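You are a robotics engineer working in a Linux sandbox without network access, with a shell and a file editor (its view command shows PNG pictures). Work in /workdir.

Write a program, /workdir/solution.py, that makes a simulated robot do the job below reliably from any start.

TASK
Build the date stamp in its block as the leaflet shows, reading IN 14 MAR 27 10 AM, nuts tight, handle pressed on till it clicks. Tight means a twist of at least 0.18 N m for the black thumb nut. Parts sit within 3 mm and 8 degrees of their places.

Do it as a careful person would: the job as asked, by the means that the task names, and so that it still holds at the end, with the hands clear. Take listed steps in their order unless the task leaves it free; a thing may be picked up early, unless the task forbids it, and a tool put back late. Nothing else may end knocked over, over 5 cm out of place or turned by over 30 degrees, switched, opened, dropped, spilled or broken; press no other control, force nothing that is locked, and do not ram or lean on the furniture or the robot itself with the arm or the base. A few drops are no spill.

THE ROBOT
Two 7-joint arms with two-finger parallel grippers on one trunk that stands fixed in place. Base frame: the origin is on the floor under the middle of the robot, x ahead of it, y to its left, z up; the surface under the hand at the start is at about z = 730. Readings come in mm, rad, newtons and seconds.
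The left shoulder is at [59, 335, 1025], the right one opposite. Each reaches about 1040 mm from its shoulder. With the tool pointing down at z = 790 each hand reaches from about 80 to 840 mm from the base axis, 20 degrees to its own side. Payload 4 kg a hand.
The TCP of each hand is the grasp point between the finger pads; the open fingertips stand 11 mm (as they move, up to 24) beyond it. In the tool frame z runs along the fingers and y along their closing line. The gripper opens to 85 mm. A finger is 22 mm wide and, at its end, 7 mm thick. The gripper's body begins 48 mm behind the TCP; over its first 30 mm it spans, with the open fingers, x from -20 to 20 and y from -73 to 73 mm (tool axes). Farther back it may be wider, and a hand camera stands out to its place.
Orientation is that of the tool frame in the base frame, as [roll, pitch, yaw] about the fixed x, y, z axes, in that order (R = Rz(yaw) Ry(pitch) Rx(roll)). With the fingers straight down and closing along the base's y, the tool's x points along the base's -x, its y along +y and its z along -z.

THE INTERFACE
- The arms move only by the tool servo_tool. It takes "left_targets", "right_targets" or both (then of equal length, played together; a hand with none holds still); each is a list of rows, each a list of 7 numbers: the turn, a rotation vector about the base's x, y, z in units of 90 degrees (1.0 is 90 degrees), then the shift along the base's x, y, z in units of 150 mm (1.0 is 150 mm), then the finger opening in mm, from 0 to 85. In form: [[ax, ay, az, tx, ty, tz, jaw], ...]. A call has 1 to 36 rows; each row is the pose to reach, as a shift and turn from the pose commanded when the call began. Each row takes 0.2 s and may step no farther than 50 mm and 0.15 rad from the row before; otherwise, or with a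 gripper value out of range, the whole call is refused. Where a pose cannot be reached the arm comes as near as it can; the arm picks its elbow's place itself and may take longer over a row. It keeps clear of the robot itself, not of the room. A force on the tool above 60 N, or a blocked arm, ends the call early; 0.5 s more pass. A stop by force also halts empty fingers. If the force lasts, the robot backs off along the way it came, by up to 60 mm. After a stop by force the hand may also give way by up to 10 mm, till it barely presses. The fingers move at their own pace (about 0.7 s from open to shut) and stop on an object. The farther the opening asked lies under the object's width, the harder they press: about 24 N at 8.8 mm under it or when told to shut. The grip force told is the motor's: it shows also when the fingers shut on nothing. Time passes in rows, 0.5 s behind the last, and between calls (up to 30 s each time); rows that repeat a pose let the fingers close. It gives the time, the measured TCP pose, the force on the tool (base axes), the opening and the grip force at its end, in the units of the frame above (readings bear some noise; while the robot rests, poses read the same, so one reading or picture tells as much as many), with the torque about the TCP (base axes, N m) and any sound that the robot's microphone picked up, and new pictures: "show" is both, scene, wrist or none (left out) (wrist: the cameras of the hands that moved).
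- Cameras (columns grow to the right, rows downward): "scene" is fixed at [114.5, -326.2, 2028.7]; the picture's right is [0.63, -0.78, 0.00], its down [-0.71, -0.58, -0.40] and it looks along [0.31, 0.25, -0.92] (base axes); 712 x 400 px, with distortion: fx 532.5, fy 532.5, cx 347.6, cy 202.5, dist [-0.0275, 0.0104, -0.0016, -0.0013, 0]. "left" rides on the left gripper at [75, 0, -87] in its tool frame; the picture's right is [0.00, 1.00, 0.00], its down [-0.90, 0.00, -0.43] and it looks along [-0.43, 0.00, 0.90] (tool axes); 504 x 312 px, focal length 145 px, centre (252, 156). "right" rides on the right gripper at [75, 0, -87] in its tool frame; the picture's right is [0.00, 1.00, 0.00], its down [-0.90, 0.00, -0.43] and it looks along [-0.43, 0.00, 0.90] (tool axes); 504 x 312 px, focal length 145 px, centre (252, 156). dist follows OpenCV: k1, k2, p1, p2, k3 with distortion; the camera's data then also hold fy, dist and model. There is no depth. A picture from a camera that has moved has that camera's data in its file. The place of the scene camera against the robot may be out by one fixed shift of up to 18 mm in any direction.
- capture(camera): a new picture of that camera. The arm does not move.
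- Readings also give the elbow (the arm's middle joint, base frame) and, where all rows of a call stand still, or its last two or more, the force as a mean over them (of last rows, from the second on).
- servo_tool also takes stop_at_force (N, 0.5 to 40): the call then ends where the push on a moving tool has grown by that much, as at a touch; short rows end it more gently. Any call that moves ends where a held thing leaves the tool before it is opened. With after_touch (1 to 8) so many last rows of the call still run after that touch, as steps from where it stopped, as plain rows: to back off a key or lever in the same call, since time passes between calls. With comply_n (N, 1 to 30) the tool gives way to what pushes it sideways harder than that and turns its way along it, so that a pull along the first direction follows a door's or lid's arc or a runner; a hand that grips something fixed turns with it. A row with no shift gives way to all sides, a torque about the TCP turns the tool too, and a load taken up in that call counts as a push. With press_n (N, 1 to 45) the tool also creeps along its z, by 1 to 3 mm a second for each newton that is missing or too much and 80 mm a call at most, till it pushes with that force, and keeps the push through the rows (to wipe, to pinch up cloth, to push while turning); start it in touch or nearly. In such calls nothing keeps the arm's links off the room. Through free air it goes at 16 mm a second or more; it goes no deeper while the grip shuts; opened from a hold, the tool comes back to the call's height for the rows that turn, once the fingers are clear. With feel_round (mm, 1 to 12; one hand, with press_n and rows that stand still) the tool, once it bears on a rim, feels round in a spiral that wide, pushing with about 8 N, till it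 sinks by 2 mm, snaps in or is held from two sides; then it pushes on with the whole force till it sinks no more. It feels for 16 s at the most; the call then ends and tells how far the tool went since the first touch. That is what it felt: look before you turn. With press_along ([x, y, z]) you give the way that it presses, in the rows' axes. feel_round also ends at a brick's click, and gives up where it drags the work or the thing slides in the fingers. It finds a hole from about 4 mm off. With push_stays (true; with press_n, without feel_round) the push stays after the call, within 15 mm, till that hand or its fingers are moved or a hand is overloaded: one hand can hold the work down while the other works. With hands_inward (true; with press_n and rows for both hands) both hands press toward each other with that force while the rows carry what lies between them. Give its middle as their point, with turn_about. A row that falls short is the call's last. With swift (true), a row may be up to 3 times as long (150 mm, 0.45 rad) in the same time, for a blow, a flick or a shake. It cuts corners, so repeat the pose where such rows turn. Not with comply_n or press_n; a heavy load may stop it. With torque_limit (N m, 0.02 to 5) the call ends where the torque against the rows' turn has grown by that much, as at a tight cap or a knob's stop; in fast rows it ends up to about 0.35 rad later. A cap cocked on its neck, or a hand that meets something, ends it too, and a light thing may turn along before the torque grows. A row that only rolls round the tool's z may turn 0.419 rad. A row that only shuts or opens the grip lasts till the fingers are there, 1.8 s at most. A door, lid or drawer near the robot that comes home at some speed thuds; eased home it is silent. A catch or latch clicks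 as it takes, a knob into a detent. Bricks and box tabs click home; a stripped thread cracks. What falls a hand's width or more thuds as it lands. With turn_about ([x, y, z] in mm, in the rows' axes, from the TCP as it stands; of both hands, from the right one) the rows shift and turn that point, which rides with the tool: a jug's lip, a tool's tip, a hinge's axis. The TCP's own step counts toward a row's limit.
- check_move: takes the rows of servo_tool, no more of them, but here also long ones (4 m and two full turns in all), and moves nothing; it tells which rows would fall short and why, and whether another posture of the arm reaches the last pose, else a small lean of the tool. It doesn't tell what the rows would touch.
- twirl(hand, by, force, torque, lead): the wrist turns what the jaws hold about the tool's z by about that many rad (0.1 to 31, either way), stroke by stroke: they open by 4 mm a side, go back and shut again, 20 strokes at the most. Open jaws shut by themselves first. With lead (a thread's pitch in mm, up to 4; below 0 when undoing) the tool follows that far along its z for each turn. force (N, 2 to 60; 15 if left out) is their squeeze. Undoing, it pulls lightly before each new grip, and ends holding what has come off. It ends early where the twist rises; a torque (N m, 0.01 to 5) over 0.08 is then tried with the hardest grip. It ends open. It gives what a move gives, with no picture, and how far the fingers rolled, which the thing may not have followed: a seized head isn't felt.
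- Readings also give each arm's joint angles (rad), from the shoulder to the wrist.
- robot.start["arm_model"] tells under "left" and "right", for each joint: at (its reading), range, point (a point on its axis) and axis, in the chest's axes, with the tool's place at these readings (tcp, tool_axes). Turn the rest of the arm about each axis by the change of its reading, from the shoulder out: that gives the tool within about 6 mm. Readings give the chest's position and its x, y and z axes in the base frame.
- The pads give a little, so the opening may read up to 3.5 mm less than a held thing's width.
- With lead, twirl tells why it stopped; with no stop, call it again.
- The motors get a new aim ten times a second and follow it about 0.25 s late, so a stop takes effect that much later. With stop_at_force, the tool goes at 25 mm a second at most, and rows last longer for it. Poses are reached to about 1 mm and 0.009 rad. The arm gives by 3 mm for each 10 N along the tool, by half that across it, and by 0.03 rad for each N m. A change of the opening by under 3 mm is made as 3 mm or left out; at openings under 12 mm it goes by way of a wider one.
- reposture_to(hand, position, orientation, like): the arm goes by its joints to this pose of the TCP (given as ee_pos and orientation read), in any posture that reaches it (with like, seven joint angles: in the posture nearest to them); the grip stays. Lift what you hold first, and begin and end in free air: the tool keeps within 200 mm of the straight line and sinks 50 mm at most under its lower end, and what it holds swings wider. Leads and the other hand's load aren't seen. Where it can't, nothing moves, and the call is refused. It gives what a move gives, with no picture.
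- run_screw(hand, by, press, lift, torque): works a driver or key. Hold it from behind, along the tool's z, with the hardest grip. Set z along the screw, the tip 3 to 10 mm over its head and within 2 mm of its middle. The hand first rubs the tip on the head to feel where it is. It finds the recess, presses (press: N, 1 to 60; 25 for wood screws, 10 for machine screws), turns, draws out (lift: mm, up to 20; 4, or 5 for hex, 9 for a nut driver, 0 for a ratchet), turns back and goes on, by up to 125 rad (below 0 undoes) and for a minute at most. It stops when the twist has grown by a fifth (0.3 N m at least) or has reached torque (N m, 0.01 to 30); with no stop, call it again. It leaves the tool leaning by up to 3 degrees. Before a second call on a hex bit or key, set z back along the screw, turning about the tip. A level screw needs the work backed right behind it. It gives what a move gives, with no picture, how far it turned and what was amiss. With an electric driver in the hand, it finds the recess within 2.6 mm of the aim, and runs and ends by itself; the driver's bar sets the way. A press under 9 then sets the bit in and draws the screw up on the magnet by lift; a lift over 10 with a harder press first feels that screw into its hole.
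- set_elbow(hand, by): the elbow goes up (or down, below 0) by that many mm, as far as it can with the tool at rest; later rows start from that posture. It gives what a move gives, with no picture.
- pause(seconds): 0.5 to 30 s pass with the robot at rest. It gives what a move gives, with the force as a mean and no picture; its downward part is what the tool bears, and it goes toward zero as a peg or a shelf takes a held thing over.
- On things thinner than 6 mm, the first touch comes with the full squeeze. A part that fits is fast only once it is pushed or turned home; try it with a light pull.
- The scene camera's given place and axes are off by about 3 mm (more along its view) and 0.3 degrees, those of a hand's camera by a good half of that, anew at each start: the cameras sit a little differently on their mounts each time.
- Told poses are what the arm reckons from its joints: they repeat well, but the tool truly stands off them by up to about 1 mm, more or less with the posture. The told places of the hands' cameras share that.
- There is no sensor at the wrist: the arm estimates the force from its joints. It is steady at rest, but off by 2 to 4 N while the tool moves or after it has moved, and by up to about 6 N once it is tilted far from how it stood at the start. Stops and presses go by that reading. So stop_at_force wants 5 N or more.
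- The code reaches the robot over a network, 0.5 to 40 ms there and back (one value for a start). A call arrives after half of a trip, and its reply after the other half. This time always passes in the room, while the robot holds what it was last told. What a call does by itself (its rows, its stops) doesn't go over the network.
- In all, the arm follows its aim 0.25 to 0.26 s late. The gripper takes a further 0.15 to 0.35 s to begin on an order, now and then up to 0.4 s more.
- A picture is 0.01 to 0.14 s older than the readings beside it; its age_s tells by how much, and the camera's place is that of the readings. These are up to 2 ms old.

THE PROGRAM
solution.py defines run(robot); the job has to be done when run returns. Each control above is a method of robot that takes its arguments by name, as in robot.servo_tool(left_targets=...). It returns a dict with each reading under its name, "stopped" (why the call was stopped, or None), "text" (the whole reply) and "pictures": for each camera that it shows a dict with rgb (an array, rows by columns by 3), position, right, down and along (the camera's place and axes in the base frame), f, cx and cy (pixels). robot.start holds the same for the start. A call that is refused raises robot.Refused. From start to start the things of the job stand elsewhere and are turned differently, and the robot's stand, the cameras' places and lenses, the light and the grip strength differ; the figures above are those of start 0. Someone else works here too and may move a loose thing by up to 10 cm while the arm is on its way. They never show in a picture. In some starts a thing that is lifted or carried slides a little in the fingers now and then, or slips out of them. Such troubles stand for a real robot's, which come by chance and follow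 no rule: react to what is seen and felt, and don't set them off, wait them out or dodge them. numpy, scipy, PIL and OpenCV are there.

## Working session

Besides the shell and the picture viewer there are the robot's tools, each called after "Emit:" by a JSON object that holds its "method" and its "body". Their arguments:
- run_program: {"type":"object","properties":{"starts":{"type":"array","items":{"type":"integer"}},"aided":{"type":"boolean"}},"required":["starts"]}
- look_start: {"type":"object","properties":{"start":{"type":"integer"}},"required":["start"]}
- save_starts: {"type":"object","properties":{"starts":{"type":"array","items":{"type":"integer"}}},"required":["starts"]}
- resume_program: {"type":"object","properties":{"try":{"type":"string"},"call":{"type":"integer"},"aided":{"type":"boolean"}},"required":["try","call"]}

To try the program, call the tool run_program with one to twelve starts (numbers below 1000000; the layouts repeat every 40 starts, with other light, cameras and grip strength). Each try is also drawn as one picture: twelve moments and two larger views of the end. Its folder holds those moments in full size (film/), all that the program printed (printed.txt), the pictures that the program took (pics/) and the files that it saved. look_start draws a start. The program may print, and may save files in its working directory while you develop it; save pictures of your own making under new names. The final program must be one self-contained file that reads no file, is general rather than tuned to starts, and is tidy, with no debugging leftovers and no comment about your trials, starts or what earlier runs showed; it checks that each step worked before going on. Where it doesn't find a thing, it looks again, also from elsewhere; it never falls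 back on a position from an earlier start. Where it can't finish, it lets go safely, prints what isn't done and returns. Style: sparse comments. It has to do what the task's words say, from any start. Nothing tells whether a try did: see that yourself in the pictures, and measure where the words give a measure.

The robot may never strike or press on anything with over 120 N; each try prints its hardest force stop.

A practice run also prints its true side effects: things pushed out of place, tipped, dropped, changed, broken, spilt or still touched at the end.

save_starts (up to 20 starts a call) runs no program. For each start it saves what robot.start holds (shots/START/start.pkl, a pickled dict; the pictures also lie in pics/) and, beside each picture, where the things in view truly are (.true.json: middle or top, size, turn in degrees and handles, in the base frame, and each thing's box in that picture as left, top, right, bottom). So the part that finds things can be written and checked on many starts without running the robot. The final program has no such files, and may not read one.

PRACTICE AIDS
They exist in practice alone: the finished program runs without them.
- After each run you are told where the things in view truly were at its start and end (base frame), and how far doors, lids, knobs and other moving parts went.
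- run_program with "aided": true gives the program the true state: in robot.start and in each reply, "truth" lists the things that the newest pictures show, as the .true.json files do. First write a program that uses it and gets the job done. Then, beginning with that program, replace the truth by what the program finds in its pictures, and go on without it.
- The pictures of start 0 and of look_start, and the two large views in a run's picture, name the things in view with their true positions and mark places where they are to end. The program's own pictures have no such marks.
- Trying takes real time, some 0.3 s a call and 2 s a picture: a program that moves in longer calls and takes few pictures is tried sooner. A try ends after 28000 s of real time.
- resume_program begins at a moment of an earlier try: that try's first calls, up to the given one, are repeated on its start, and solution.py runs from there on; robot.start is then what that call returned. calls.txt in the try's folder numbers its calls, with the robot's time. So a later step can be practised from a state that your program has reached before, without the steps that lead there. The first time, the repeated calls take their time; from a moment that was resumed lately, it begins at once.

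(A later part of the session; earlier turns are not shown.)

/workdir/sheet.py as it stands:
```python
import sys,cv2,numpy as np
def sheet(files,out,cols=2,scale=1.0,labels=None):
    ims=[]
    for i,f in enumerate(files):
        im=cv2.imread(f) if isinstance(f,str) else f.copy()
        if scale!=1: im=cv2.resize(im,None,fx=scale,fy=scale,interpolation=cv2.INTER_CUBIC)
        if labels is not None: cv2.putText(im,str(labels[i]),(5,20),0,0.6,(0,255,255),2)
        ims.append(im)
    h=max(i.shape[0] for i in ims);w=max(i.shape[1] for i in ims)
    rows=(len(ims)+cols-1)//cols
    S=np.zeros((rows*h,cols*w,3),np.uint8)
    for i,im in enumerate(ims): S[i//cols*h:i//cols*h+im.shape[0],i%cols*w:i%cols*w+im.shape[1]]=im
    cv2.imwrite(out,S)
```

View /workdir/v/s1.png

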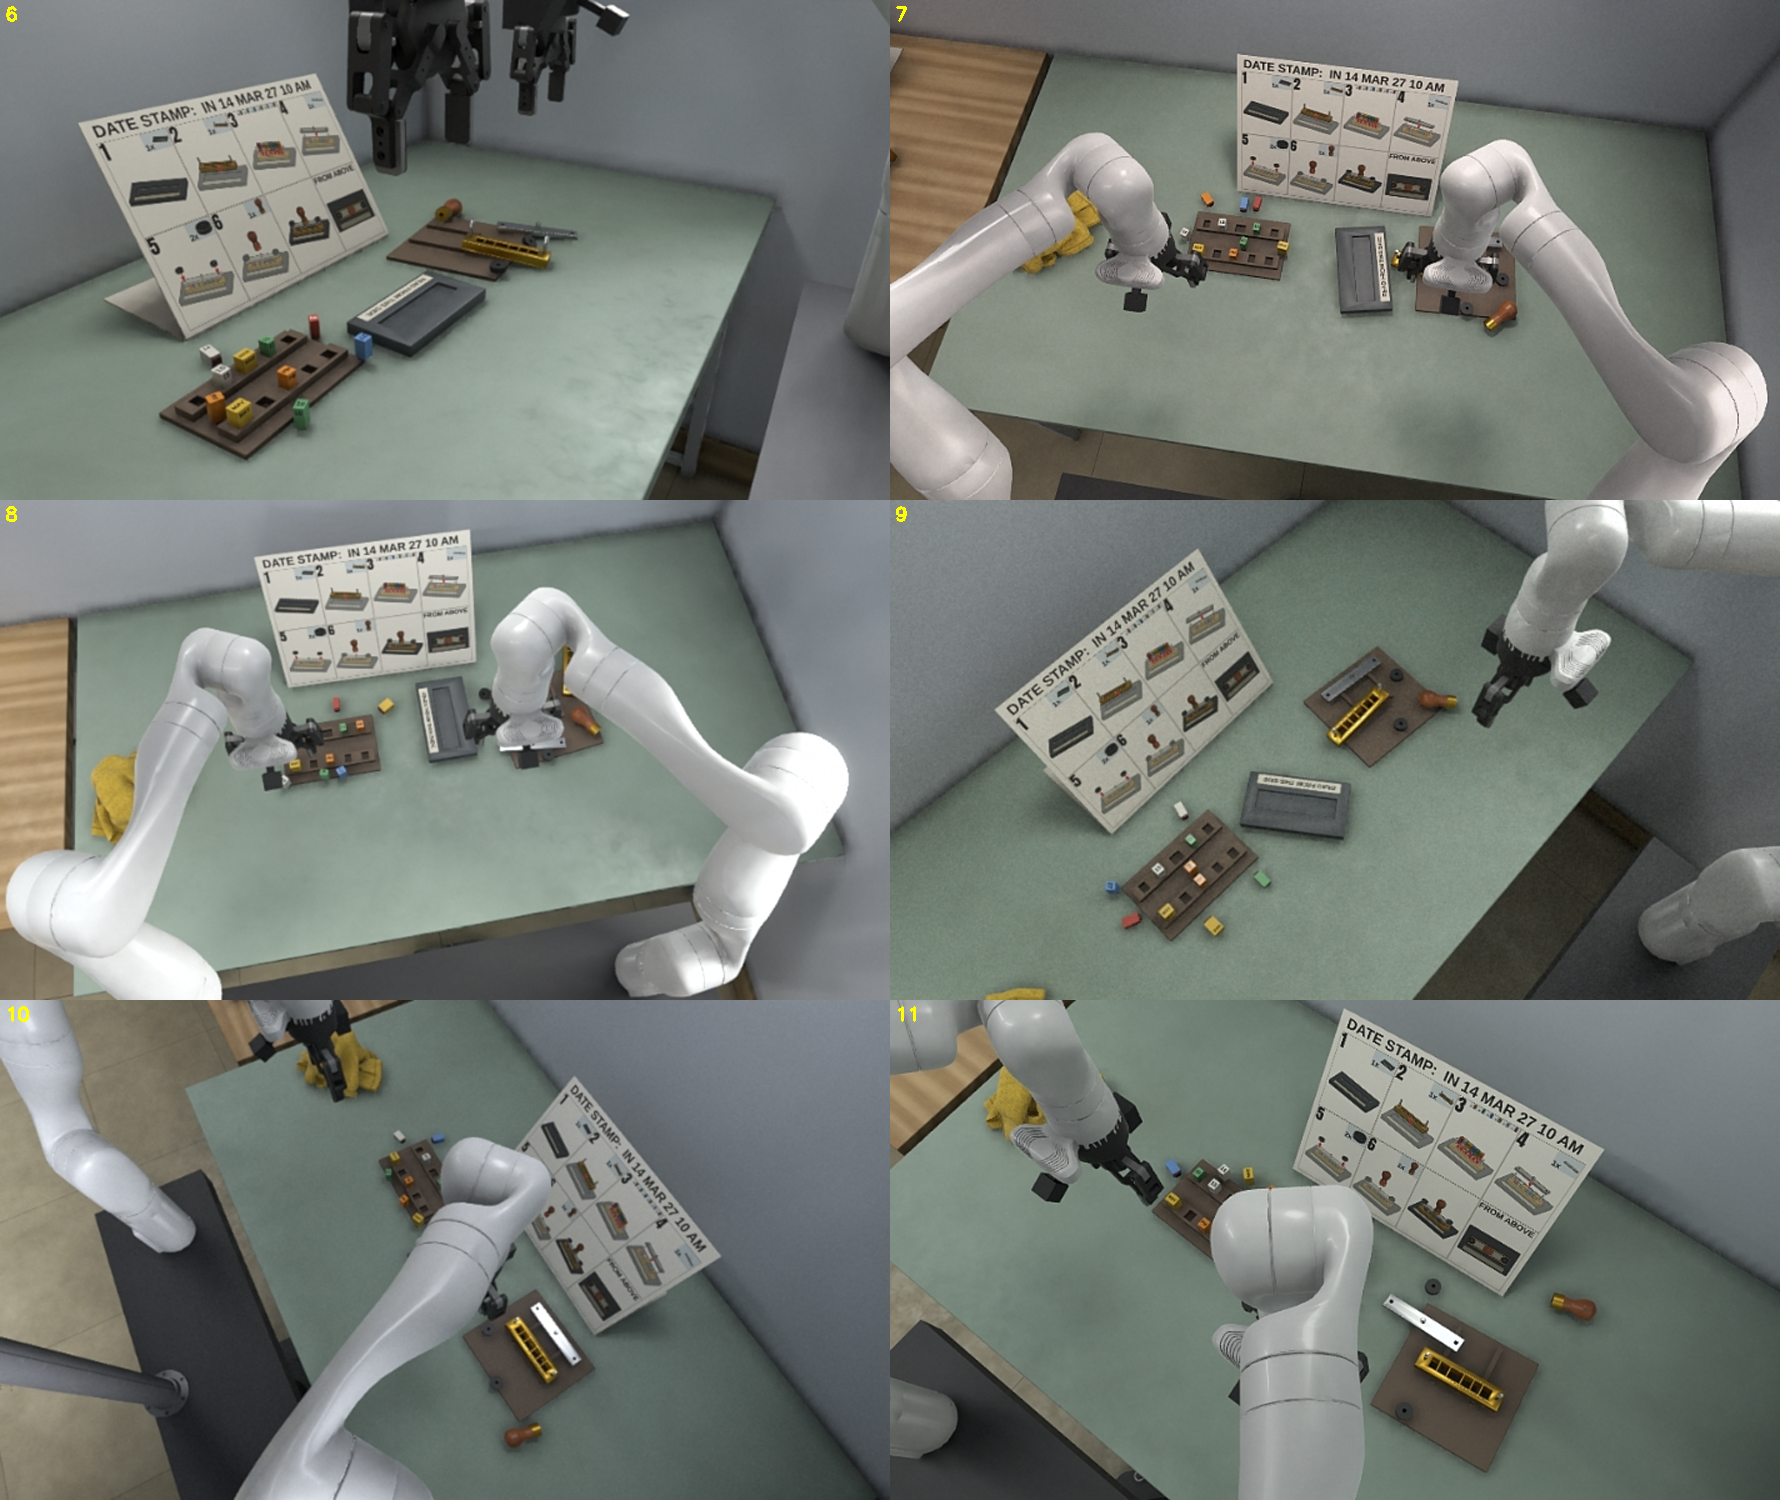

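```bash
cd /workdir; cat > truth.py <<'E'
import json
def truth(s):
    T={}
    for c in ['scene','left','right']:
        for t in json.load(open(f'/workdir/shots/{s}/pics/000_{c}.true.json'))['things']:
            T[(t['name'],tuple(t['centre']))]=t
    return [t for k,t in sorted(T.items())]
E
python3 - <<'E'
from truth import *
import pickle, numpy as np
for s in range(40):
    T=truth(s)
    g=lambda n:[t for t in T if t['name']==n]
    f=lambda t:"(%d,%d,%d y%d t%d)"%(*t['centre'],t['yaw'],t['tilt'])
    print(s,'blk',*map(f,g('setting block')),'head',*map(f,g('stamp head')),'bar',*map(f,g('clamp bar')),'hdl',*map(f,g('stamp handle')),'nut',*map(f,g('black thumb nut')))
print()
for s in range(40):
    T=truth(s)
    c=[t for t in T if t['name']=='type case'][0]
    o=[];d=[]
    for t in T:
        if 'slug' in t['name']:
            r=(t['centre'][0]-c['centre'][0],t['centre'][1]-c['centre'][1],t['centre'][2]-c['foot_top_z'][0])
            if t['yaw']==c['yaw'] and t['tilt']==0 and abs(abs(r[0])-32)<1: d.append("%s(%d,%d)"%(t['name'][0],r[0],r[1]))
            else: o.append("%s(%d,%d,%d y%d t%d)"%(t['name'][0],*r,t['yaw'],t['tilt']))
    print(s,c['centre'],c['yaw'],*o,'|',*d)
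E
```

```text
0 blk (584,-51,740 y-82 t0) head (597,-292,771 y-67 t0) bar (652,-268,756 y-67 t0) hdl (516,-385,751 y-157 t76) nut (517,-283,744 y43 t0) (687,-376,736 y95 t0)
1 blk (689,-93,740 y83 t0) head (628,-250,767 y117 t7) bar (761,-348,745 y90 t29) hdl (622,-372,753 y-33 t84) nut (567,-261,744 y28 t0) (695,-388,744 y121 t0)
2 blk (661,-77,740 y-92 t0) head (605,-356,771 y95 t7) bar (513,-320,748 y126 t0) hdl (487,-471,745 y36 t84) nut (545,-248,744 y-87 t0) (713,-394,741 y46 t51)
3 blk (669,-119,740 y6 t0) head (678,-455,767 y-159 t7) bar (577,-320,748 y55 t0) hdl (565,-445,750 y-108 t75) nut (720,-260,736 y-59 t0) (756,-359,741 y-74 t49)
4 blk (574,-31,740 y-170 t0) head (612,-220,771 y-90 t0) bar (672,-220,756 y-90 t0) hdl (532,-269,753 y82 t83) nut (503,-165,738 y160 t21) (556,-179,744 y-6 t0)
5 blk (610,-85,740 y-8 t0) head (662,-320,771 y-90 t0) bar (722,-320,756 y-90 t0) hdl (581,-299,754 y-102 t85) nut (581,-211,738 y-100 t20) (761,-378,738 y-93 t20)
6 blk (606,-81,740 y88 t0) head (584,-305,764 y-167 t6) bar (582,-421,748 y27 t6) hdl (755,-408,749 y-19 t96) nut (570,-248,744 y10 t0) (573,-366,741 y129 t40)
7 blk (639,-24,740 y11 t0) head (654,-148,765 y74 t7) bar (732,-231,756 y-87 t0) hdl (575,-305,750 y-167 t75) nut (582,-238,744 y-54 t0) (655,-306,744 y-64 t0)
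8 blk (630,-64,740 y179 t0) head (702,-358,763 y165 t0) bar (539,-234,748 y-97 t0) hdl (568,-355,753 y138 t84) nut (509,-261,744 y-80 t0) (673,-159,740 y33 t41)
9 blk (662,-72,740 y36 t0) head (702,-277,770 y89 t7) bar (769,-334,756 y-95 t0) hdl (615,-409,753 y-154 t83) nut (633,-324,744 y14 t0) (712,-403,744 y155 t0)
10 blk (582,-15,740 y179 t0) head (617,-265,771 y-86 t0) bar (677,-260,756 y-86 t0) hdl (515,-393,745 y-98 t84) nut (522,-287,744 y53 t0) (562,-187,744 y-36 t0)
11 blk (604,-18,740 y14 t0) head (598,-284,771 y-84 t0) bar (643,-188,750 y90 t7) hdl (810,-370,745 y30 t84) nut (509,-243,744 y63 t0) (705,-168,736 y-137 t0)
12 blk (616,5,740 y-26 t0) head (620,-143,763 y-155 t0) bar (672,-324,749 y-105 t7) hdl (585,-306,753 y-49 t84) nut (566,-131,744 y131 t0) (601,-224,744 y55 t0)
13 blk (625,30,740 y165 t0) head (553,-141,763 y163 t0) bar (708,-220,756 y-89 t0) hdl (649,-237,754 y-168 t85) nut (560,-329,741 y-63 t50) (718,-319,744 y-4 t0)
14 blk (675,-33,740 y-170 t0) head (584,-203,765 y-39 t6) bar (730,-347,748 y-16 t0) hdl (565,-333,751 y144 t76) nut (553,-218,738 y55 t20) (613,-268,744 y-69 t0)
15 blk (707,-80,740 y-177 t0) head (640,-285,765 y9 t5) bar (776,-311,756 y-88 t0) hdl (597,-348,745 y170 t84) nut (642,-208,740 y-16 t42) (746,-417,741 y-5 t45)
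16 blk (661,-35,740 y28 t0) head (675,-370,763 y77 t7) bar (783,-268,756 y-116 t0) hdl (529,-399,745 y22 t84) nut (649,-257,744 y-90 t0) (707,-253,744 y23 t0)
17 blk (646,-107,740 y0 t0) head (588,-360,766 y-7 t6) bar (582,-257,750 y149 t6) hdl (605,-424,749 y-46 t97) nut (663,-426,741 y50 t41) (673,-213,740 y46 t38)
18 blk (616,-124,740 y-175 t0) head (646,-461,765 y93 t7) bar (721,-380,756 y-92 t0) hdl (569,-486,749 y-137 t97) nut (564,-379,744 y39 t0) (737,-250,736 y-93 t0)
19 blk (634,-80,740 y-38 t0) head (661,-265,769 y97 t7) bar (717,-404,748 y16 t0) hdl (579,-419,751 y-166 t76) nut (568,-293,744 y94 t0) (744,-251,744 y126 t0)
20 blk (659,-108,740 y12 t0) head (623,-313,763 y-176 t0) bar (745,-338,756 y105 t0) hdl (608,-370,772 y-89 t0) nut (553,-278,736 y13 t0) (687,-236,744 y101 t0)
21 blk (633,-178,740 y-104 t0) head (625,-450,763 y-85 t0) bar (704,-529,748 y86 t7) hdl (495,-487,745 y-30 t84) nut (670,-323,744 y176 t0) (680,-520,744 y-162 t0)
22 blk (617,-140,740 y-90 t0) head (577,-338,767 y-44 t21) bar (672,-370,756 y-90 t0) hdl (444,-554,745 y-151 t84) nut (596,-263,740 y2 t38) (651,-476,741 y-179 t39)
23 blk (607,-42,740 y1 t0) head (622,-317,771 y-98 t0) bar (681,-326,756 y-98 t0) hdl (530,-351,754 y48 t85) nut (518,-215,736 y149 t0) (567,-430,736 y44 t0)
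24 blk (616,-27,740 y-153 t0) head (612,-270,771 y-90 t0) bar (672,-270,756 y-90 t0) hdl (614,-412,745 y-98 t84) nut (505,-203,740 y-140 t38) (683,-368,744 y-84 t0)
25 blk (648,-46,740 y-94 t0) head (544,-216,759 y91 t18) bar (740,-177,749 y-110 t7) hdl (667,-383,748 y-41 t97) nut (599,-257,744 y-90 t0) (645,-262,744 y121 t0)
26 blk (694,-64,740 y-14 t0) head (712,-320,771 y-90 t0) bar (773,-304,756 y-95 t0) hdl (658,-396,754 y-134 t85) nut (636,-213,740 y-11 t39) (747,-429,738 y90 t19)
27 blk (609,-89,740 y-86 t0) head (600,-358,771 y-116 t0) bar (654,-384,756 y-116 t0) hdl (518,-382,772 y-116 t0) nut (526,-232,736 y-126 t0) (617,-216,736 y-86 t0)
28 blk (578,-187,740 y159 t0) head (545,-354,766 y-20 t6) bar (715,-379,744 y90 t22) hdl (618,-528,748 y-54 t96) nut (583,-314,741 y20 t43) (667,-526,741 y-108 t41)
29 blk (621,-114,740 y-2 t0) head (646,-366,771 y-93 t0) bar (706,-369,756 y-93 t0) hdl (691,-539,745 y117 t84) nut (556,-371,744 y-89 t0) (580,-449,744 y-51 t0)
30 blk (625,-34,740 y-88 t0) head (568,-280,768 y38 t5) bar (644,-153,740 y2 t0) hdl (681,-336,754 y153 t85) nut (541,-192,744 y-69 t0) (709,-238,740 y-99 t41)
31 blk (648,-122,740 y-166 t0) head (568,-302,763 y76 t0) bar (726,-474,748 y-89 t7) hdl (557,-448,751 y74 t76) nut (657,-286,744 y-101 t0) (665,-427,744 y-91 t0)
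32 blk (723,-127,740 y-93 t0) head (670,-361,771 y-85 t0) bar (746,-364,756 y-84 t0) hdl (675,-469,748 y-123 t96) nut (605,-341,744 y38 t0) (615,-456,744 y106 t0)
33 blk (636,-84,740 y-117 t0) head (651,-230,763 y174 t0) bar (714,-394,744 y88 t23) hdl (536,-376,753 y7 t84) nut (530,-232,744 y-65 t0) (571,-323,744 y-95 t0)
34 blk (561,-28,740 y-1 t0) head (511,-194,762 y146 t6) bar (678,-296,756 y-93 t0) hdl (523,-385,751 y-49 t76) nut (564,-182,738 y175 t20) (619,-164,736 y-158 t0)
35 blk (661,-87,740 y16 t0) head (563,-254,759 y-90 t21) bar (760,-354,754 y176 t11) hdl (574,-424,751 y-52 t76) nut (667,-230,744 y52 t0) (674,-413,744 y-138 t0)
36 blk (626,-201,740 y-99 t0) head (612,-420,771 y-90 t0) bar (508,-383,748 y-3 t6) hdl (692,-419,753 y25 t82) nut (546,-490,744 y106 t0) (656,-519,744 y-108 t0)
37 blk (689,25,740 y-20 t0) head (646,-161,763 y21 t0) bar (766,-189,756 y94 t0) hdl (643,-328,751 y-3 t76) nut (634,-246,744 y-110 t0) (763,-314,744 y-45 t0)
38 blk (663,-183,740 y39 t0) head (712,-420,771 y-90 t0) bar (810,-484,751 y-52 t9) hdl (657,-535,751 y-105 t76) nut (623,-464,744 y-161 t0) (744,-321,744 y2 t0)
39 blk (717,-190,740 y-90 t0) head (667,-366,763 y-106 t0) bar (766,-383,756 y-89 t0) hdl (700,-504,754 y174 t85) nut (604,-429,744 y148 t0) (605,-341,744 y-9 t0)

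0 [607.0, 190.0, 739.0] -90.0 b(-103,-18,8 y-99 t90) g(-62,97,23 y-39 t0) o(-2,-25,23 y-18 t0) r(-20,130,6 y-154 t90) y(-99,55,10 y-63 t90) | g(32,-36) o(-32,0) w(32,36) y(-32,72)
1 [657.0, 140.0, 739.0] -90.0 b(8,94,23 y-171 t0) g(70,-125,8 y22 t90) o(-60,-164,15 y136 t0) r(-2,-18,23 y13 t0) w(75,-2,15 y91 t0) y(2,-76,23 y42 t0) | o(-32,0) w(32,36) y(-32,72)
2 [607.0, 140.0, 739.0] -90.0 b(1,-22,23 y-32 t0) o(95,-100,8 y86 t90) r(-63,43,23 y-153 t0) w(98,-4,8 y86 t90) y(2,-73,23 y-13 t0) | g(32,72) o(-32,0) w(32,36) y(-32,72)
3 [657.0, 90.0, 739.0] -90.0 b(96,-58,8 y-108 t90) g(-101,29,6 y42 t90) o(87,124,7 y40 t90) r(-94,59,8 y90 t90) w(9,96,23 y2 t0) y(-99,-60,8 y-94 t90) | o(-32,0) w(32,36) y(-32,72)
4 [607.0, 240.0, 739.0] -90.0 b(12,98,23 y49 t0) g(-93,19,6 y-164 t90) o(-59,-88,23 y-174 t0) r(90,-71,6 y21 t90) w(-1,-76,23 y-90 t0) y(104,56,8 y-79 t90) | g(32,-36) o(-32,0) y(-32,72)
5 [657.0, 140.0, 739.0] -90.0 b(-8,134,7 y65 t90) g(74,122,6 y-134 t90) o(-105,-18,7 y113 t90) r(-99,-59,6 y-156 t90) w(4,-33,23 y-91 t0) y(-80,54,12 y106 t67) | o(-32,0) w(32,36) y(-32,72)
6 [663.0, 149.0, 739.0] -89.0 b(-62,-100,23 y90 t0) g(-78,28,15 y-157 t0) o(-3,75,23 y-21 t0) r(29,-114,15 y50 t0) w(98,-3,8 y-102 t90) y(-34,72,23 y-89 t0) | o(-32,0) y(32,1)
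7 [657.0, 240.0, 739.0] -90.0 b(93,5,8 y91 t90) g(-3,-16,23 y80 t0) o(94,85,7 y43 t90) r(98,-22,8 y85 t90) w(2,110,15 y-108 t0) y(-2,-97,23 y-99 t0) | o(-32,0) y(-32,72)
8 [607.0, 190.0, 739.0] -90.0 b(-63,-20,23 y20 t0) g(-61,15,23 y-13 t0) r(100,-27,8 y85 t90) w(-63,98,23 y-138 t0) y(76,-131,8 y32 t90) | o(-32,0) o(32,-72) w(32,36) y(-32,72)Traceback (most recent call last):
  File "<stdin>", line 11, in <module>
IndexError: list index out of range
```

```bash
cd /workdir; python3 - <<'E'
from truth import *
import pickle, numpy as np
for s in range(9,40):
    T=truth(s)
    c=[t for t in T if t['name']=='type case']
    if not c: 
        print(s,[ (t['name'],t['centre'],t['yaw'],t['tilt']) for t in T if 'slug' in t['name'] or 'case' in t['name']]); continue
    c=c[0]
    o=[];d=[]
    for t in T:
        if 'slug' in t['name']:
            r=(t['centre'][0]-c['centre'][0],t['centre'][1]-c['centre'][1],t['centre'][2]-c['foot_top_z'][0])
            if t['yaw']==c['yaw'] and t['tilt']==0 and abs(abs(r[0])-32)<3: d.append("%s(%d,%d)"%(t['name'][0],r[0],r[1]))
            else: o.append("%s(%d,%d,%d y%d t%d)"%(t['name'][0],*r,t['yaw'],t['tilt']))
    print(s,c['centre'],c['yaw'],*o,'|',*d)
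E
python3 - <<'E'
import pickle,numpy as np
for s in range(0,40,3):
    S=pickle.load(open(f'/workdir/shots/{s}/start.pkl','rb'))
    p=S['pictures']
    print(s,S['left_ee_pos'],S['right_ee_pos'],p['scene']['position'],p['scene']['f'],p['scene']['rgb'].shape,p['left']['f'],p['right']['f'],p['left']['rgb'].shape,p['left'].get('dist'),S['chest position'])
E
```

```text
9 [('blue type slug', [777.0, 249.0, 745.0], 135.0, 0), ('green type slug', [610.0, 64.0, 736.0], 73.0, 90), ('orange type slug', [704.0, 136.0, 753.0], 1.0, 0), ('red type slug', [714.0, 262.0, 736.0], -155.0, 90), ('white type slug', [801.0, 77.0, 738.0], 76.0, 90), ('yellow type slug', [609.0, 174.0, 738.0], 91.0, 90)]
10 [('blue type slug', [697.0, 277.0, 737.0], -10.0, 90), ('green type slug', [543.0, 230.0, 753.0], 151.0, 0), ('orange type slug', [543.0, 152.0, 753.0], 107.0, 0), ('orange type slug', [575.0, 190.0, 753.0], -90.0, 0), ('red type slug', [647.0, 57.0, 738.0], -29.0, 90), ('white type slug', [617.0, 323.0, 737.0], -79.0, 90), ('white type slug', [639.0, 226.0, 753.0], -90.0, 0), ('yellow type slug', [549.0, 96.0, 753.0], -68.0, 0), ('yellow type slug', [575.0, 262.0, 753.0], -90.0, 0)]
11 [592.0, 194.0, 739.0] -92.0 b(23,124,7 y-129 t90) g(35,70,23 y-92 t0) o(85,-47,15 y77 t0) r(0,-56,23 y12 t0) w(65,39,23 y-98 t0) y(-29,73,23 y-92 t0) y(87,4,15 y45 t0) | o(-32,1) w(33,34)
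12 [657.0, 240.0, 739.0] -90.0 b(1,136,7 y-119 t90) g(-104,-9,6 y-21 t90) o(98,-87,7 y36 t90) r(68,107,15 y42 t0) w(-31,-128,8 y3 t90) y(88,52,10 y180 t90) | o(-32,0) w(32,36) y(-32,72)
13 [657.0, 240.0, 739.0] -90.0 b(79,125,8 y166 t90) g(1,91,23 y101 t0) o(-95,-22,8 y-91 t90) r(-20,-126,6 y125 t90) w(73,-133,8 y8 t90) y(-75,-116,8 y130 t90) | g(32,-36) o(-32,0) y(-32,72)
14 [657.0, 190.0, 739.0] -90.0 b(-79,-131,7 y68 t90) g(-92,-21,6 y137 t90) o(87,50,8 y-94 t90) r(-94,-70,8 y95 t90) w(56,-89,23 y-108 t0) y(22,130,8 y-5 t90) | g(32,-36) o(-32,0) y(-32,72)
15 [707.0, 140.0, 739.0] -90.0 b(-1,23,23 y-64 t0) g(-1,58,23 y-13 t0) o(72,129,7 y120 t90) r(75,-89,15 y89 t0) w(-74,-15,15 y-6 t0) y(63,-37,23 y2 t0) | o(-32,0) w(32,36) y(-32,72)
16 [704.0, 184.0, 739.0] -88.0 b(-65,70,23 y104 t0) g(54,75,23 y-141 t0) w(3,-93,23 y-171 t0) y(97,-106,8 y79 t90) | o(-32,-1) o(34,-71) r(-31,-37) w(31,37) y(-34,71)
17 [657.0, 140.0, 739.0] -90.0 b(-94,-89,8 y117 t90) g(45,120,15 y-103 t0) o(64,-52,23 y-55 t0) r(3,95,23 y176 t0) w(10,-68,23 y-176 t0) y(93,37,8 y-93 t90) | o(-32,0) w(32,36) y(-32,72)
18 [('blue type slug', [730.0, 52.0, 745.0], 166.0, 0), ('green type slug', [752.0, -4.0, 738.0], 84.0, 90), ('orange type slug', [562.0, 62.0, 737.0], -3.0, 90), ('orange type slug', [621.0, 86.0, 753.0], -89.0, 0), ('red type slug', [655.0, 176.0, 753.0], -144.0, 0), ('white type slug', [684.0, 123.0, 753.0], -89.0, 0), ('white type slug', [744.0, 151.0, 737.0], -4.0, 90), ('yellow type slug', [563.0, -16.0, 738.0], 104.0, 90), ('yellow type slug', [619.0, 158.0, 753.0], -89.0, 0)]
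19 [657.0, 140.0, 739.0] -90.0 b(1,-8,23 y64 t0) g(-104,3,8 y-114 t90) o(-96,33,8 y-111 t90) r(84,18,8 y-81 t90) w(-99,68,8 y89 t90) y(-63,114,15 y-91 t0) | o(-32,0) y(-32,72)
20 [657.0, 140.0, 739.0] -90.0 b(-74,107,15 y22 t0) g(88,62,8 y86 t90) o(61,-141,8 y-4 t90) r(10,-96,23 y-18 t0) w(-99,-52,8 y84 t90) y(98,107,10 y-115 t90) | g(32,-36) o(-32,0) y(-32,72)
21 [657.0, 40.0, 739.0] -90.0 b(91,59,7 y86 t90) g(0,51,23 y-146 t0) o(-97,-69,8 y-76 t90) r(-6,109,15 y-92 t0) w(-1,-70,23 y-3 t0) y(26,132,8 y22 t90) | o(-32,0) w(32,36) y(-32,72)
22 [607.0, 90.0, 739.0] -90.0 b(-65,-127,7 y24 t90) g(-87,-3,6 y163 t90) o(60,2,23 y92 t0) r(-1,78,23 y-41 t0) w(-1,4,23 y-135 t0) y(-13,-117,8 y177 t90) | o(-32,0) w(32,36) y(-32,72)
23 [607.0, 140.0, 739.0] -90.0 b(-79,-32,8 y156 t90) g(49,131,8 y1 t90) r(0,31,23 y46 t0) w(-62,88,23 y163 t0) | o(-32,0) o(32,-72) w(32,36) y(-32,72) y(32,0)
24 [('blue type slug', [662.0, 300.0, 745.0], 106.0, 0), ('green type slug', [670.0, 217.0, 753.0], 40.0, 0), ('orange type slug', [575.0, 190.0, 753.0], -90.0, 0), ('orange type slug', [702.0, 254.0, 737.0], -167.0, 90), ('red type slug', [543.0, 213.0, 753.0], 52.0, 0), ('white type slug', [607.0, 202.0, 753.0], -68.0, 0), ('white type slug', [639.0, 226.0, 753.0], -90.0, 0), ('yellow type slug', [549.0, 148.0, 753.0], 65.0, 0), ('yellow type slug', [575.0, 262.0, 753.0], -90.0, 0)]
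25 [657.0, 190.0, 739.0] -90.0 b(1,32,23 y8 t0) g(-81,22,8 y-81 t90) o(1,-40,23 y53 t0) r(-9,-113,15 y148 t0) w(63,-12,23 y151 t0) y(64,135,8 y-162 t90) | o(-32,0) w(32,36) y(-32,72)
26 [707.0, 140.0, 739.0] -90.0 b(7,-78,23 y-37 t0) g(60,-95,23 y-121 t0) o(94,-60,7 y37 t90) w(-34,-122,8 y-35 t90) y(-101,73,8 y117 t90) | o(-32,0) r(-32,-36) w(32,36) y(-32,72)
27 [('blue type slug', [710.0, 126.0, 737.0], 162.0, 90), ('green type slug', [531.0, 52.0, 738.0], -6.0, 90), ('orange type slug', [556.0, 23.0, 738.0], -178.0, 90), ('orange type slug', [575.0, 140.0, 753.0], -90.0, 0), ('red type slug', [512.0, 187.0, 736.0], 153.0, 90), ('white type slug', [575.0, 68.0, 753.0], -90.0, 0), ('white type slug', [639.0, 176.0, 753.0], -90.0, 0), ('yellow type slug', [575.0, 212.0, 753.0], -90.0, 0), ('yellow type slug', [639.0, 140.0, 753.0], -90.0, 0)]
28 [607.0, 40.0, 739.0] -90.0 b(25,123,8 y4 t90) g(100,1,8 y-75 t90) o(37,-128,7 y156 t90) r(-92,99,8 y88 t90) w(-6,-91,23 y42 t0) | o(-32,0) w(32,36) y(-32,72) y(32,0)
29 [657.0, 90.0, 739.0] -90.0 b(76,-15,15 y115 t0) g(83,61,6 y133 t90) o(4,-73,23 y54 t0) r(55,-72,23 y173 t0) w(49,-130,8 y-39 t90) y(57,136,10 y43 t90) | o(-32,0) w(32,36) y(-32,72)
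30 [600.0, 192.0, 739.0] -89.0 b(93,-69,8 y-108 t90) g(2,124,6 y31 t90) o(66,-115,7 y139 t90) r(-61,128,6 y-111 t90) w(-3,0,23 y176 t0) | g(32,-36) o(-32,-1) y(-33,71) y(32,0)
31 [657.0, 90.0, 739.0] -90.0 b(-81,-43,7 y31 t90) g(-5,131,8 y22 t90) o(-99,-18,7 y-20 t90) r(101,-29,6 y-58 t90) y(92,13,10 y-118 t90) | o(-32,0) w(-32,-72) w(32,36) y(-32,72)
32 [707.0, 90.0, 739.0] -90.0 b(86,18,7 y-78 t90) g(1,115,8 y-106 t90) o(46,-114,15 y-4 t34) r(-2,-41,23 y-82 t0) w(-90,-68,8 y91 t90) y(-103,67,8 y104 t90) | o(-32,0) y(-32,72)
33 [607.0, 140.0, 739.0] -90.0 b(-75,108,15 y-6 t0) o(36,138,7 y-174 t90) r(101,-5,6 y-54 t90) w(-2,-18,23 y-7 t0) y(-104,49,8 y-103 t90) | g(32,72) o(-32,0) y(-32,72)
34 [607.0, 190.0, 739.0] -90.0 b(7,-87,23 y-147 t0) g(-34,132,8 y-162 t90) o(65,-140,8 y177 t90) r(-92,23,6 y42 t90) w(-104,-95,8 y90 t90) y(50,113,15 y70 t0) | o(-32,0) w(32,36) y(-32,72)
35 [657.0, 140.0, 739.0] -90.0 b(-1,-10,23 y-164 t0) o(2,-76,23 y9 t0) w(-70,110,15 y-61 t0) y(-64,-12,23 y11 t0) | g(32,72) o(-32,0) r(-32,-36) w(32,36) y(-32,72)
36 [607.0, 40.0, 739.0] -90.0 b(-59,30,23 y82 t0) g(29,-103,15 y88 t36) o(64,-26,23 y16 t0) r(1,-71,23 y-98 t0) w(49,-118,8 y120 t90) y(-27,-124,10 y-147 t90) | o(-32,0) w(32,36) y(-32,72)
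37 [707.0, 240.0, 739.0] -90.0 b(-84,-38,7 y44 t90) g(-29,-128,6 y-172 t90) o(1,36,23 y-29 t0) r(-91,-79,6 y173 t90) w(-100,29,7 y38 t90) y(63,89,23 y63 t0) | o(-32,0) y(-32,72)
38 [707.0, 40.0, 739.0] -90.0 b(-8,34,23 y160 t0) g(40,137,8 y-174 t90) o(85,-95,7 y59 t90) r(5,99,23 y-28 t0) w(-96,-39,8 y-84 t90) y(5,-94,23 y43 t0) | o(-32,0) w(32,36) y(-32,72)
39 [707.0, 40.0, 739.0] -90.0 b(51,-119,8 y141 t90) g(14,-116,8 y18 t90) o(-104,18,7 y-25 t90) r(0,-42,23 y-1 t0) w(64,-59,23 y-12 t0) y(-92,-30,10 y-51 t90) | o(-32,0) y(-32,72)
0 [493.0, 227.3, 975.3] [429.9, -164.1, 1072.3] [ 114.5 -326.2 2028.7] 532.5 (400, 712, 3) 145.2 145.2 (312, 504, 3) None [0.1, 0.0, 1024.7]
3 [510.1, 186.6, 1025.1] [506.4, -196.8, 1041.2] [ 344.9   26.8 1718.7] 436.7 (400, 712, 3) 145.2 145.2 (312, 504, 3) None [-0.0, -0.0, 1024.8]
6 [421.7, 183.2, 1064.6] [500.8, -211.6, 1016.5] [ 167.1  577.5 1202.2] 532.5 (400, 712, 3) 145.2 145.2 (312, 504, 3) None [-0.1, -0.0, 1024.5]
9 [441.0, 612.2, 1027.5] [460.0, -289.1, 1072.4] [ 304.7  237.2 1852.7] 532.5 (400, 712, 3) 145.2 145.2 (312, 504, 3) None [-0.0, -0.0, 1024.9]
12 [460.0, 289.5, 1019.7] [446.4, -109.8, 1038.5] [ 365.2  213.7 1741. ] 479.6 (400, 712, 3) 145.2 145.2 (312, 504, 3) None [0.0, -0.1, 1024.6]
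15 [513.5, 177.4, 988.7] [478.7, -256.4, 1007.4] [ 455.6 -145.4 1740.7] 532.5 (400, 712, 3) 145.2 145.2 (312, 504, 3) None [0.1, -0.1, 1024.8]
18 [520.5, 154.6, 1003.4] [536.4, -324.6, 991.0] [  86.   199.4 1437.8] 532.5 (400, 712, 3) 145.2 145.2 (312, 504, 3) None [0.0, -0.1, 1024.9]
21 [446.8, 107.6, 1068.7] [431.5, -330.9, 1077.3] [ 422.8   -7.8 1739.6] 438.1 (400, 712, 3) 145.2 145.2 (312, 504, 3) None [0.2, 0.1, 1024.7]
24 [485.8, 243.3, 1073.7] [494.6, -225.5, 979.5] [ 319.3  103.  1730.7] 502.1 (400, 712, 3) 145.2 145.2 (312, 504, 3) None [0.0, -0.0, 1024.7]
27 [510.7, 185.4, 1012.9] [530.5, -326.1, 983.7] [ 315.6   -1.9 1709.4] 432.2 (400, 712, 3) 145.2 145.2 (312, 504, 3) None [0.0, 0.1, 1024.9]
30 [423.9, 177.1, 1078.4] [443.3, -122.1, 1055.9] [ 254.5 -253.2 2038.2] 532.5 (400, 712, 3) 145.2 145.2 (312, 504, 3) None [-0.2, 0.0, 1024.8]
33 [437.9, 140.3, 1058.9] [477.2, -260.0, 1064.3] [ 437.7 -408.2 1723.9] 429.8 (400, 712, 3) 145.2 145.2 (312, 504, 3) None [-0.1, -0.1, 1024.6]
36 [457.7, 44.6, 985.0] [470.2, -403.4, 1080.7] [ 325.3 -153.  1707.4] 532.5 (400, 712, 3) 145.2 145.2 (312, 504, 3) None [0.0, -0.2, 1024.8]
39 [456.4, 56.8, 983.6] [514.4, -358.8, 996.7] [ 437.7  -45.6 1663.4] 532.5 (400, 712, 3) 145.2 145.2 (312, 504, 3) None [-0.0, -0.0, 1024.9]
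```

```bash
cd /workdir; cat > geo.py <<'E'
import numpy as np, cv2, pickle, json
def load(s): return pickle.load(open(f'/workdir/shots/{s}/start.pkl','rb'))
def rays(p,uv):
    uv=np.atleast_2d(np.array(uv,float))
    K=np.array([[p['f'],0,p['cx']],[0,p.get('fy',p['f']),p['cy']],[0,0,1]])
    if 'dist' in p: xy=cv2.undistortPoints(uv.reshape(-1,1,2),K,np.array(p['dist'],float)).reshape(-1,2)
    else: xy=(uv-[p['cx'],p['cy']])/p['f']
    return xy[:,:1]*np.array(p['right'])+xy[:,1:]*np.array(p['down'])+np.array(p['along'])
def onz(p,uv,z):
    d=rays(p,uv);o=np.array(p['position']);return o+d*((z-o[2])/d[:,2:])
def tri(obs):
    A=np.zeros((3,3));b=np.zeros(3)
    for p,uv in obs:
        d=rays(p,uv)[0];d/=np.linalg.norm(d);M=np.eye(3)-np.outer(d,d);A+=M;b+=M@np.array(p['position'])
    return np.linalg.solve(A,b)
E
python3 - <<'E'
from geo import *
np.set_printoptions(precision=1,suppress=True)
p=load(0)['pictures']['scene']
print(onz(p,np.array([[429,138],[578,247]])/1.25,730))
for z in (900,950,980,1000): print(z,onz(p,np.array([[474,19],[653,130]])/1.25,z))
p=load(5)['pictures']['scene']
print(onz(p,np.array([[1209-890,170],[1475-890,171]])/1.25,730))
p=load(7)['pictures']['scene']
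print(onz(p,np.array([[1238-890,192],[1432-890,214]])/1.25,730))
for z in (900,950,980,1000): print(z,onz(p,np.array([[1238-890,55],[1458-890,80]])/1.25,z))
E
```

```text
[[ 772.8  225.8  730. ]
 [ 761.2 -196.5  730. ]]
900 [[ 988.1  272.6  900. ]
 [ 988.2 -185.5  900. ]]
950 [[ 949.4  246.1  950. ]
 [ 949.5 -191.8  950. ]]
980 [[ 926.2  230.1  980. ]
 [ 926.3 -195.5  980. ]]
1000 [[ 910.7  219.5 1000. ]
 [ 910.8 -198.  1000. ]]
[[ 775.9  116.5  730. ]
 [ 869.8 -300.7  730. ]]
[[ 780.1  262.1  730. ]
 [ 787.9 -159.7  730. ]]
900 [[1009.5  287.8  900. ]
 [1012.3 -170.2  900. ]]
950 [[ 968.6  273.5  950. ]
 [ 971.2 -163.6  950. ]]
980 [[ 944.   264.9  980. ]
 [ 946.6 -159.7  980. ]]
1000 [[ 927.7  259.2 1000. ]
 [ 930.1 -157.1 1000. ]]
```

```bash
cd /workdir; cat > base0.py <<'E'
import numpy as np, cv2, pickle
from scipy.spatial.transform import Rotation as Rot
np.set_printoptions(precision=2,suppress=True,linewidth=160)
DOWN=np.diag([-1.,1.,-1.])
CAM=np.array([75.,0,-87])
def rz(d): return Rot.from_euler('z',d,degrees=True).as_matrix()
def ry(d): return Rot.from_euler('y',d,degrees=True).as_matrix()
def rx(d): return Rot.from_euler('x',d,degrees=True).as_matrix()
class Arm:
    def __init__(s,robot,hand):
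        s.r=robot;s.h=hand;s.take(robot.start);s.jaw=min(85,robot.start[hand+'_grip_width'])
    def take(s,o):
        s.o=o;s.p=np.array(o[s.h+'_ee_pos'],float);s.R=Rot.from_euler('xyz',o[s.h+'_orientation']).as_matrix()
        s.F=np.array(o[s.h+'_contact_force']);s.w=o[s.h+'_grip_width'];s.q=np.array(o[s.h+'_joint angles'])
    def move(s,p=None,R=None,jaw=None,step=40,rstep=0.13,hold=0,**kw):
        p=s.p if p is None else np.array(p,float);R=s.R if R is None else R
        if jaw is not None: s.jaw=jaw
        while True:
            d=p-s.p;w=Rot.from_matrix(R@s.R.T).as_rotvec()
            n=max(1,int(np.ceil(max(np.linalg.norm(d)/step,np.linalg.norm(w)/rstep))))
            m=min(n,36-hold)
            rows=[[*(w*k/n/(np.pi/2)),*(d*k/n/150),s.jaw] for k in range(1,m+1)]
            rows+=[rows[-1]]*hold
            o=s.r.servo_tool(**{s.h+'_targets':[[float(x) for x in r] for r in rows]},**kw);s.take(o)
            if m==n or o['stopped']: return o
    def shot(s):
        o=s.r.capture(camera=s.h);return o['pictures'][s.h]
E
cat base0.py > solution.py; cat >> solution.py <<'E'
def run(robot):
    L=Arm(robot,'left');Rr=Arm(robot,'right')
    T=robot.start['truth']
    print(T)
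    pics=[]
    o=Rr.move([450,-400,1000],DOWN)
    print(o['text'])
    n=np.array([-0.845,0,0.535]);up=np.array([0.535,0,0.845])
    R=ry(-50)@DOWN
    L.move([600,150,950],R,jaw=85)
    for h in (185,60):
      for y in (170,65,-40,-145)[::1 if h>100 else -1]:
        c=np.array([772,y,730])+up*h
        tcp=c+n*25+up*55
        o=L.move(tcp,R,stop_at_force=None) if False else L.move(tcp,R)
        print(tcp,L.p,o['stopped'],L.F)
        pics.append(L.shot())
    pickle.dump(pics,open('leaf.pkl','wb'))
E
```

```text
(no output)
```

Emit:
{"method": "run_program", "body": {"starts": [0], "aided": true}}

```text
start 0: the program ran to its end; ended at 18 s after 18 calls; force stops 0; side effects: none; picture: runs/004_start0/film.png
truly, at the start (base frame, mm): setting block middle [584.0, -51.0, 740.0], turned -82.0 degrees; stamp head middle [597.0, -292.0, 771.0], turned -67.0 degrees; red type slug middle [587.0, 320.0, 736.0], turned -154.0 degrees; yellow type slug middle [508.0, 245.0, 740.0], turned -63.0 degrees; blue type slug middle [504.0, 172.0, 738.0], turned -99.0 degrees; green type slug middle [545.0, 287.0, 753.0], turned -39.0 degrees; orange type slug middle [605.0, 165.0, 753.0], turned -18.0 degrees; clamp bar middle [652.0, -268.0, 756.0], turned -67.0 degrees; black thumb nut middle [517.0, -283.0, 744.0], turned 43.0 degrees; black thumb nut middle [687.0, -376.0, 736.0], turned 95.0 degrees; stamp handle middle [516.0, -385.0, 751.0], turned -157.0 degrees; yellow type slug middle [575.0, 262.0, 753.0], turned -90.0 degrees; orange type slug middle [575.0, 190.0, 753.0], turned -90.0 degrees; white type slug middle [639.0, 226.0, 753.0], turned -90.0 degrees; type case middle [607.0, 190.0, 739.0], turned -90.0 degrees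; green type slug middle [639.0, 154.0, 753.0], turned -90.0 degrees
truly, at the end (base frame, mm): setting block middle [584.0, -51.0, 740.0], turned -82.0 degrees; stamp head middle [597.0, -292.0, 771.0], turned -67.0 degrees; red type slug middle [587.0, 320.0, 736.0], turned -154.0 degrees; white type slug middle [695.0, 82.0, 738.0], turned -143.0 degrees; yellow type slug middle [508.0, 245.0, 740.0], turned -63.0 degrees; blue type slug middle [504.0, 172.0, 738.0], turned -99.0 degrees; green type slug middle [545.0, 287.0, 753.0], turned -39.0 degrees; orange type slug middle [605.0, 165.0, 753.0], turned -18.0 degrees; clamp bar middle [652.0, -268.0, 756.0], turned -67.0 degrees; black thumb nut middle [517.0, -283.0, 744.0], turned 43.0 degrees; black thumb nut middle [687.0, -376.0, 736.0], turned 95.0 degrees; stamp handle middle [516.0, -385.0, 751.0], turned -157.0 degrees; stamp leaflet middle [878.0, 5.0, 863.0], turned -93.0 degrees; green type slug middle [639.0, 154.0, 753.0], turned -90.0 degrees; white type slug middle [639.0, 226.0, 753.0], turned -90.0 degrees; type case middle [607.0, 190.0, 739.0], turned -90.0 degrees
0, 'foot_top_z': [746.0, 766.0]}, {'name': 'black thumb nut', 'centre': [517.0, -283.0, 744.0], 'size': [26.0, 26.0, 12.0], 'yaw': 43.0, 'tilt': 0, 'foot_top_z': [738.0, 750.0]}, {'name': 'black thumb nut', 'centre': [687.0, -376.0, 736.0], 'size': [26.0, 26.0, 12.0], 'yaw': 95.0, 'tilt': 0, 'foot_top_z': [730.0, 742.0]}, {'name': 'stamp handle', 'centre': [516.0, -385.0, 751.0], 'size': [34.0, 34.0, 69.0], 'yaw': -157.0, 'tilt': 76, 'foot_top_z': [726.0, 776.0]}, {'name': 'yellow type slug', 'centre': [575.0, 262.0, 753.0], 'size': [20.0, 16.0, 30.0], 'yaw': -90.0, 'tilt': 0, 'foot_top_z': [738.0, 768.0]}, {'name': 'orange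 type slug', 'centre': [575.0, 190.0, 753.0], 'size': [14.0, 16.0, 30.0], 'yaw': -90.0, 'tilt': 0, 'foot_top_z': [738.0, 768.0]}, {'name': 'white type slug', 'centre': [639.0, 226.0, 753.0], 'size': [14.0, 16.0, 30.0], 'yaw': -90.0, 'tilt': 0, 'foot_top_z': [738.0, 768.0]}, {'name': 'type case', 'centre': [607.0, 190.0, 739.0], 'size': [200.0, 130.0, 19.0], 'yaw': -90.0, 'tilt': 0, 'foot_top_z': [730.0, 749.0]}, {'name': 'green type slug', 'centre': [639.0, 154.0, 753.0], 'size': [12.0, 16.0, 30.0], 'yaw': -90.0, 'tilt': 0, 'foot_top_z': [738.0, 768.0]}]
clock: 1.9
left_ee_pos: [493.0, 227.4, 975.2]
left_orientation: [-3.14, 0.0, 3.142]
left_contact_force: [0.2, 0.2, 0.0]
left_moment: [0.01, 0.05, 0.01]
left_grip_width: 85.2
left_finger_force: 0.0
left_joint angles: [-0.271, 0.497, -0.761, 1.59, 0.36, 1.199, 2.581]
left_elbow: [248.0, 390.1, 1397.0]
right_ee_pos: [450.0, -400.1, 999.8]
right_orientation: [3.138, 0.0, 3.141]
right_contact_force: [-0.1, -1.5, 1.0]
right_moment: [0.08, 0.11, -0.05]
right_grip_width: 85.2
right_finger_force: 0.0
right_joint angles: [-0.752, 0.351, -0.77, 1.695, 0.255, 1.201, 3.063]
right_elbow: [158.0, -431.2, 1421.0]
right joints allow a turn about the tool's z of: [6.283, -0.873]
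chest position: [0.1, 0.1, 1024.7]
chest axes: [[1.0, 0.0, 0.0], [0.0, 1.0, -0.0001], [0.0, 0.0001, 1.0]]
[879.27 170.   946.18] [880.  170.9 945.5] None [-1.   1.9 -1.9]
[879.27  65.   946.18] [878.7  64.1 946.1] None [ 0.3  1.  -1.8]
[879.27 -40.   946.18] [879.6 -38.9 948.3] None [ 0.4  1.3 -3.5]
[ 879.27 -145.    946.18] [ 877.7 -105.4  945.2] None [ 0.3  1.7 -3.7]
[ 812.4  -145.    840.55] [ 812.8 -145.4  839.6] None [ 0.9  0.5 -4. ]
[812.4  -40.   840.55] [812.7 -40.  841.2] None [ 0.7  1.7 -2.6]
[812.4   65.   840.55] [811.6  64.8 841.2] None [ 1.2  0.8 -3.4]
[812.4  170.   840.55] [813.6 170.  840.6] None [ 0.7  0.1 -3.2]
```

```bash
cd /workdir; ls -R runs/004_start0 | head -60; cat runs/004_start0/calls.txt | head; python3 -c "
from sheet import *
import pickle
P=pickle.load(open('runs/004_start0/leaf.pkl','rb'))
ims=[p['rgb'][::-1,::-1,::-1].copy() for p in P]
sheet(ims[:4],'v/a.png',2,2)
sheet(ims[4:],'v/b.png',2,2)
"
```

```text
runs/004_start0:
calls.txt
film
film.png
leaf.pkl
pics
printed.txt
solution.py

runs/004_start0/film:
00_0s.png
01_0s.png
02_7s.png
03_7s.png
04_7s.png
05_7s.png
06_13s.png
07_13s.png
08_13s.png
09_13s.png
10_18s.png
11_18s.png

runs/004_start0/pics:
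000_left.json
000_left.png
000_right.json
000_right.png
000_scene.json
000_scene.png
005_left.json
005_left.png
007_left.json
007_left.png
009_left.json
009_left.png
011_left.json
011_left.png
014_left.json
014_left.png
016_left.json
016_left.png
018_left.json
018_left.png
020_left.json
020_left.png
1 1.9 s servo_tool
2 4.7 s servo_tool
3 6.9 s servo_tool
4 6.9 s capture
5 8.0 s servo_tool
6 8.0 s capture
7 9.8 s servo_tool
8 9.8 s capture
9 11.1 s servo_tool
10 11.1 s capture
```

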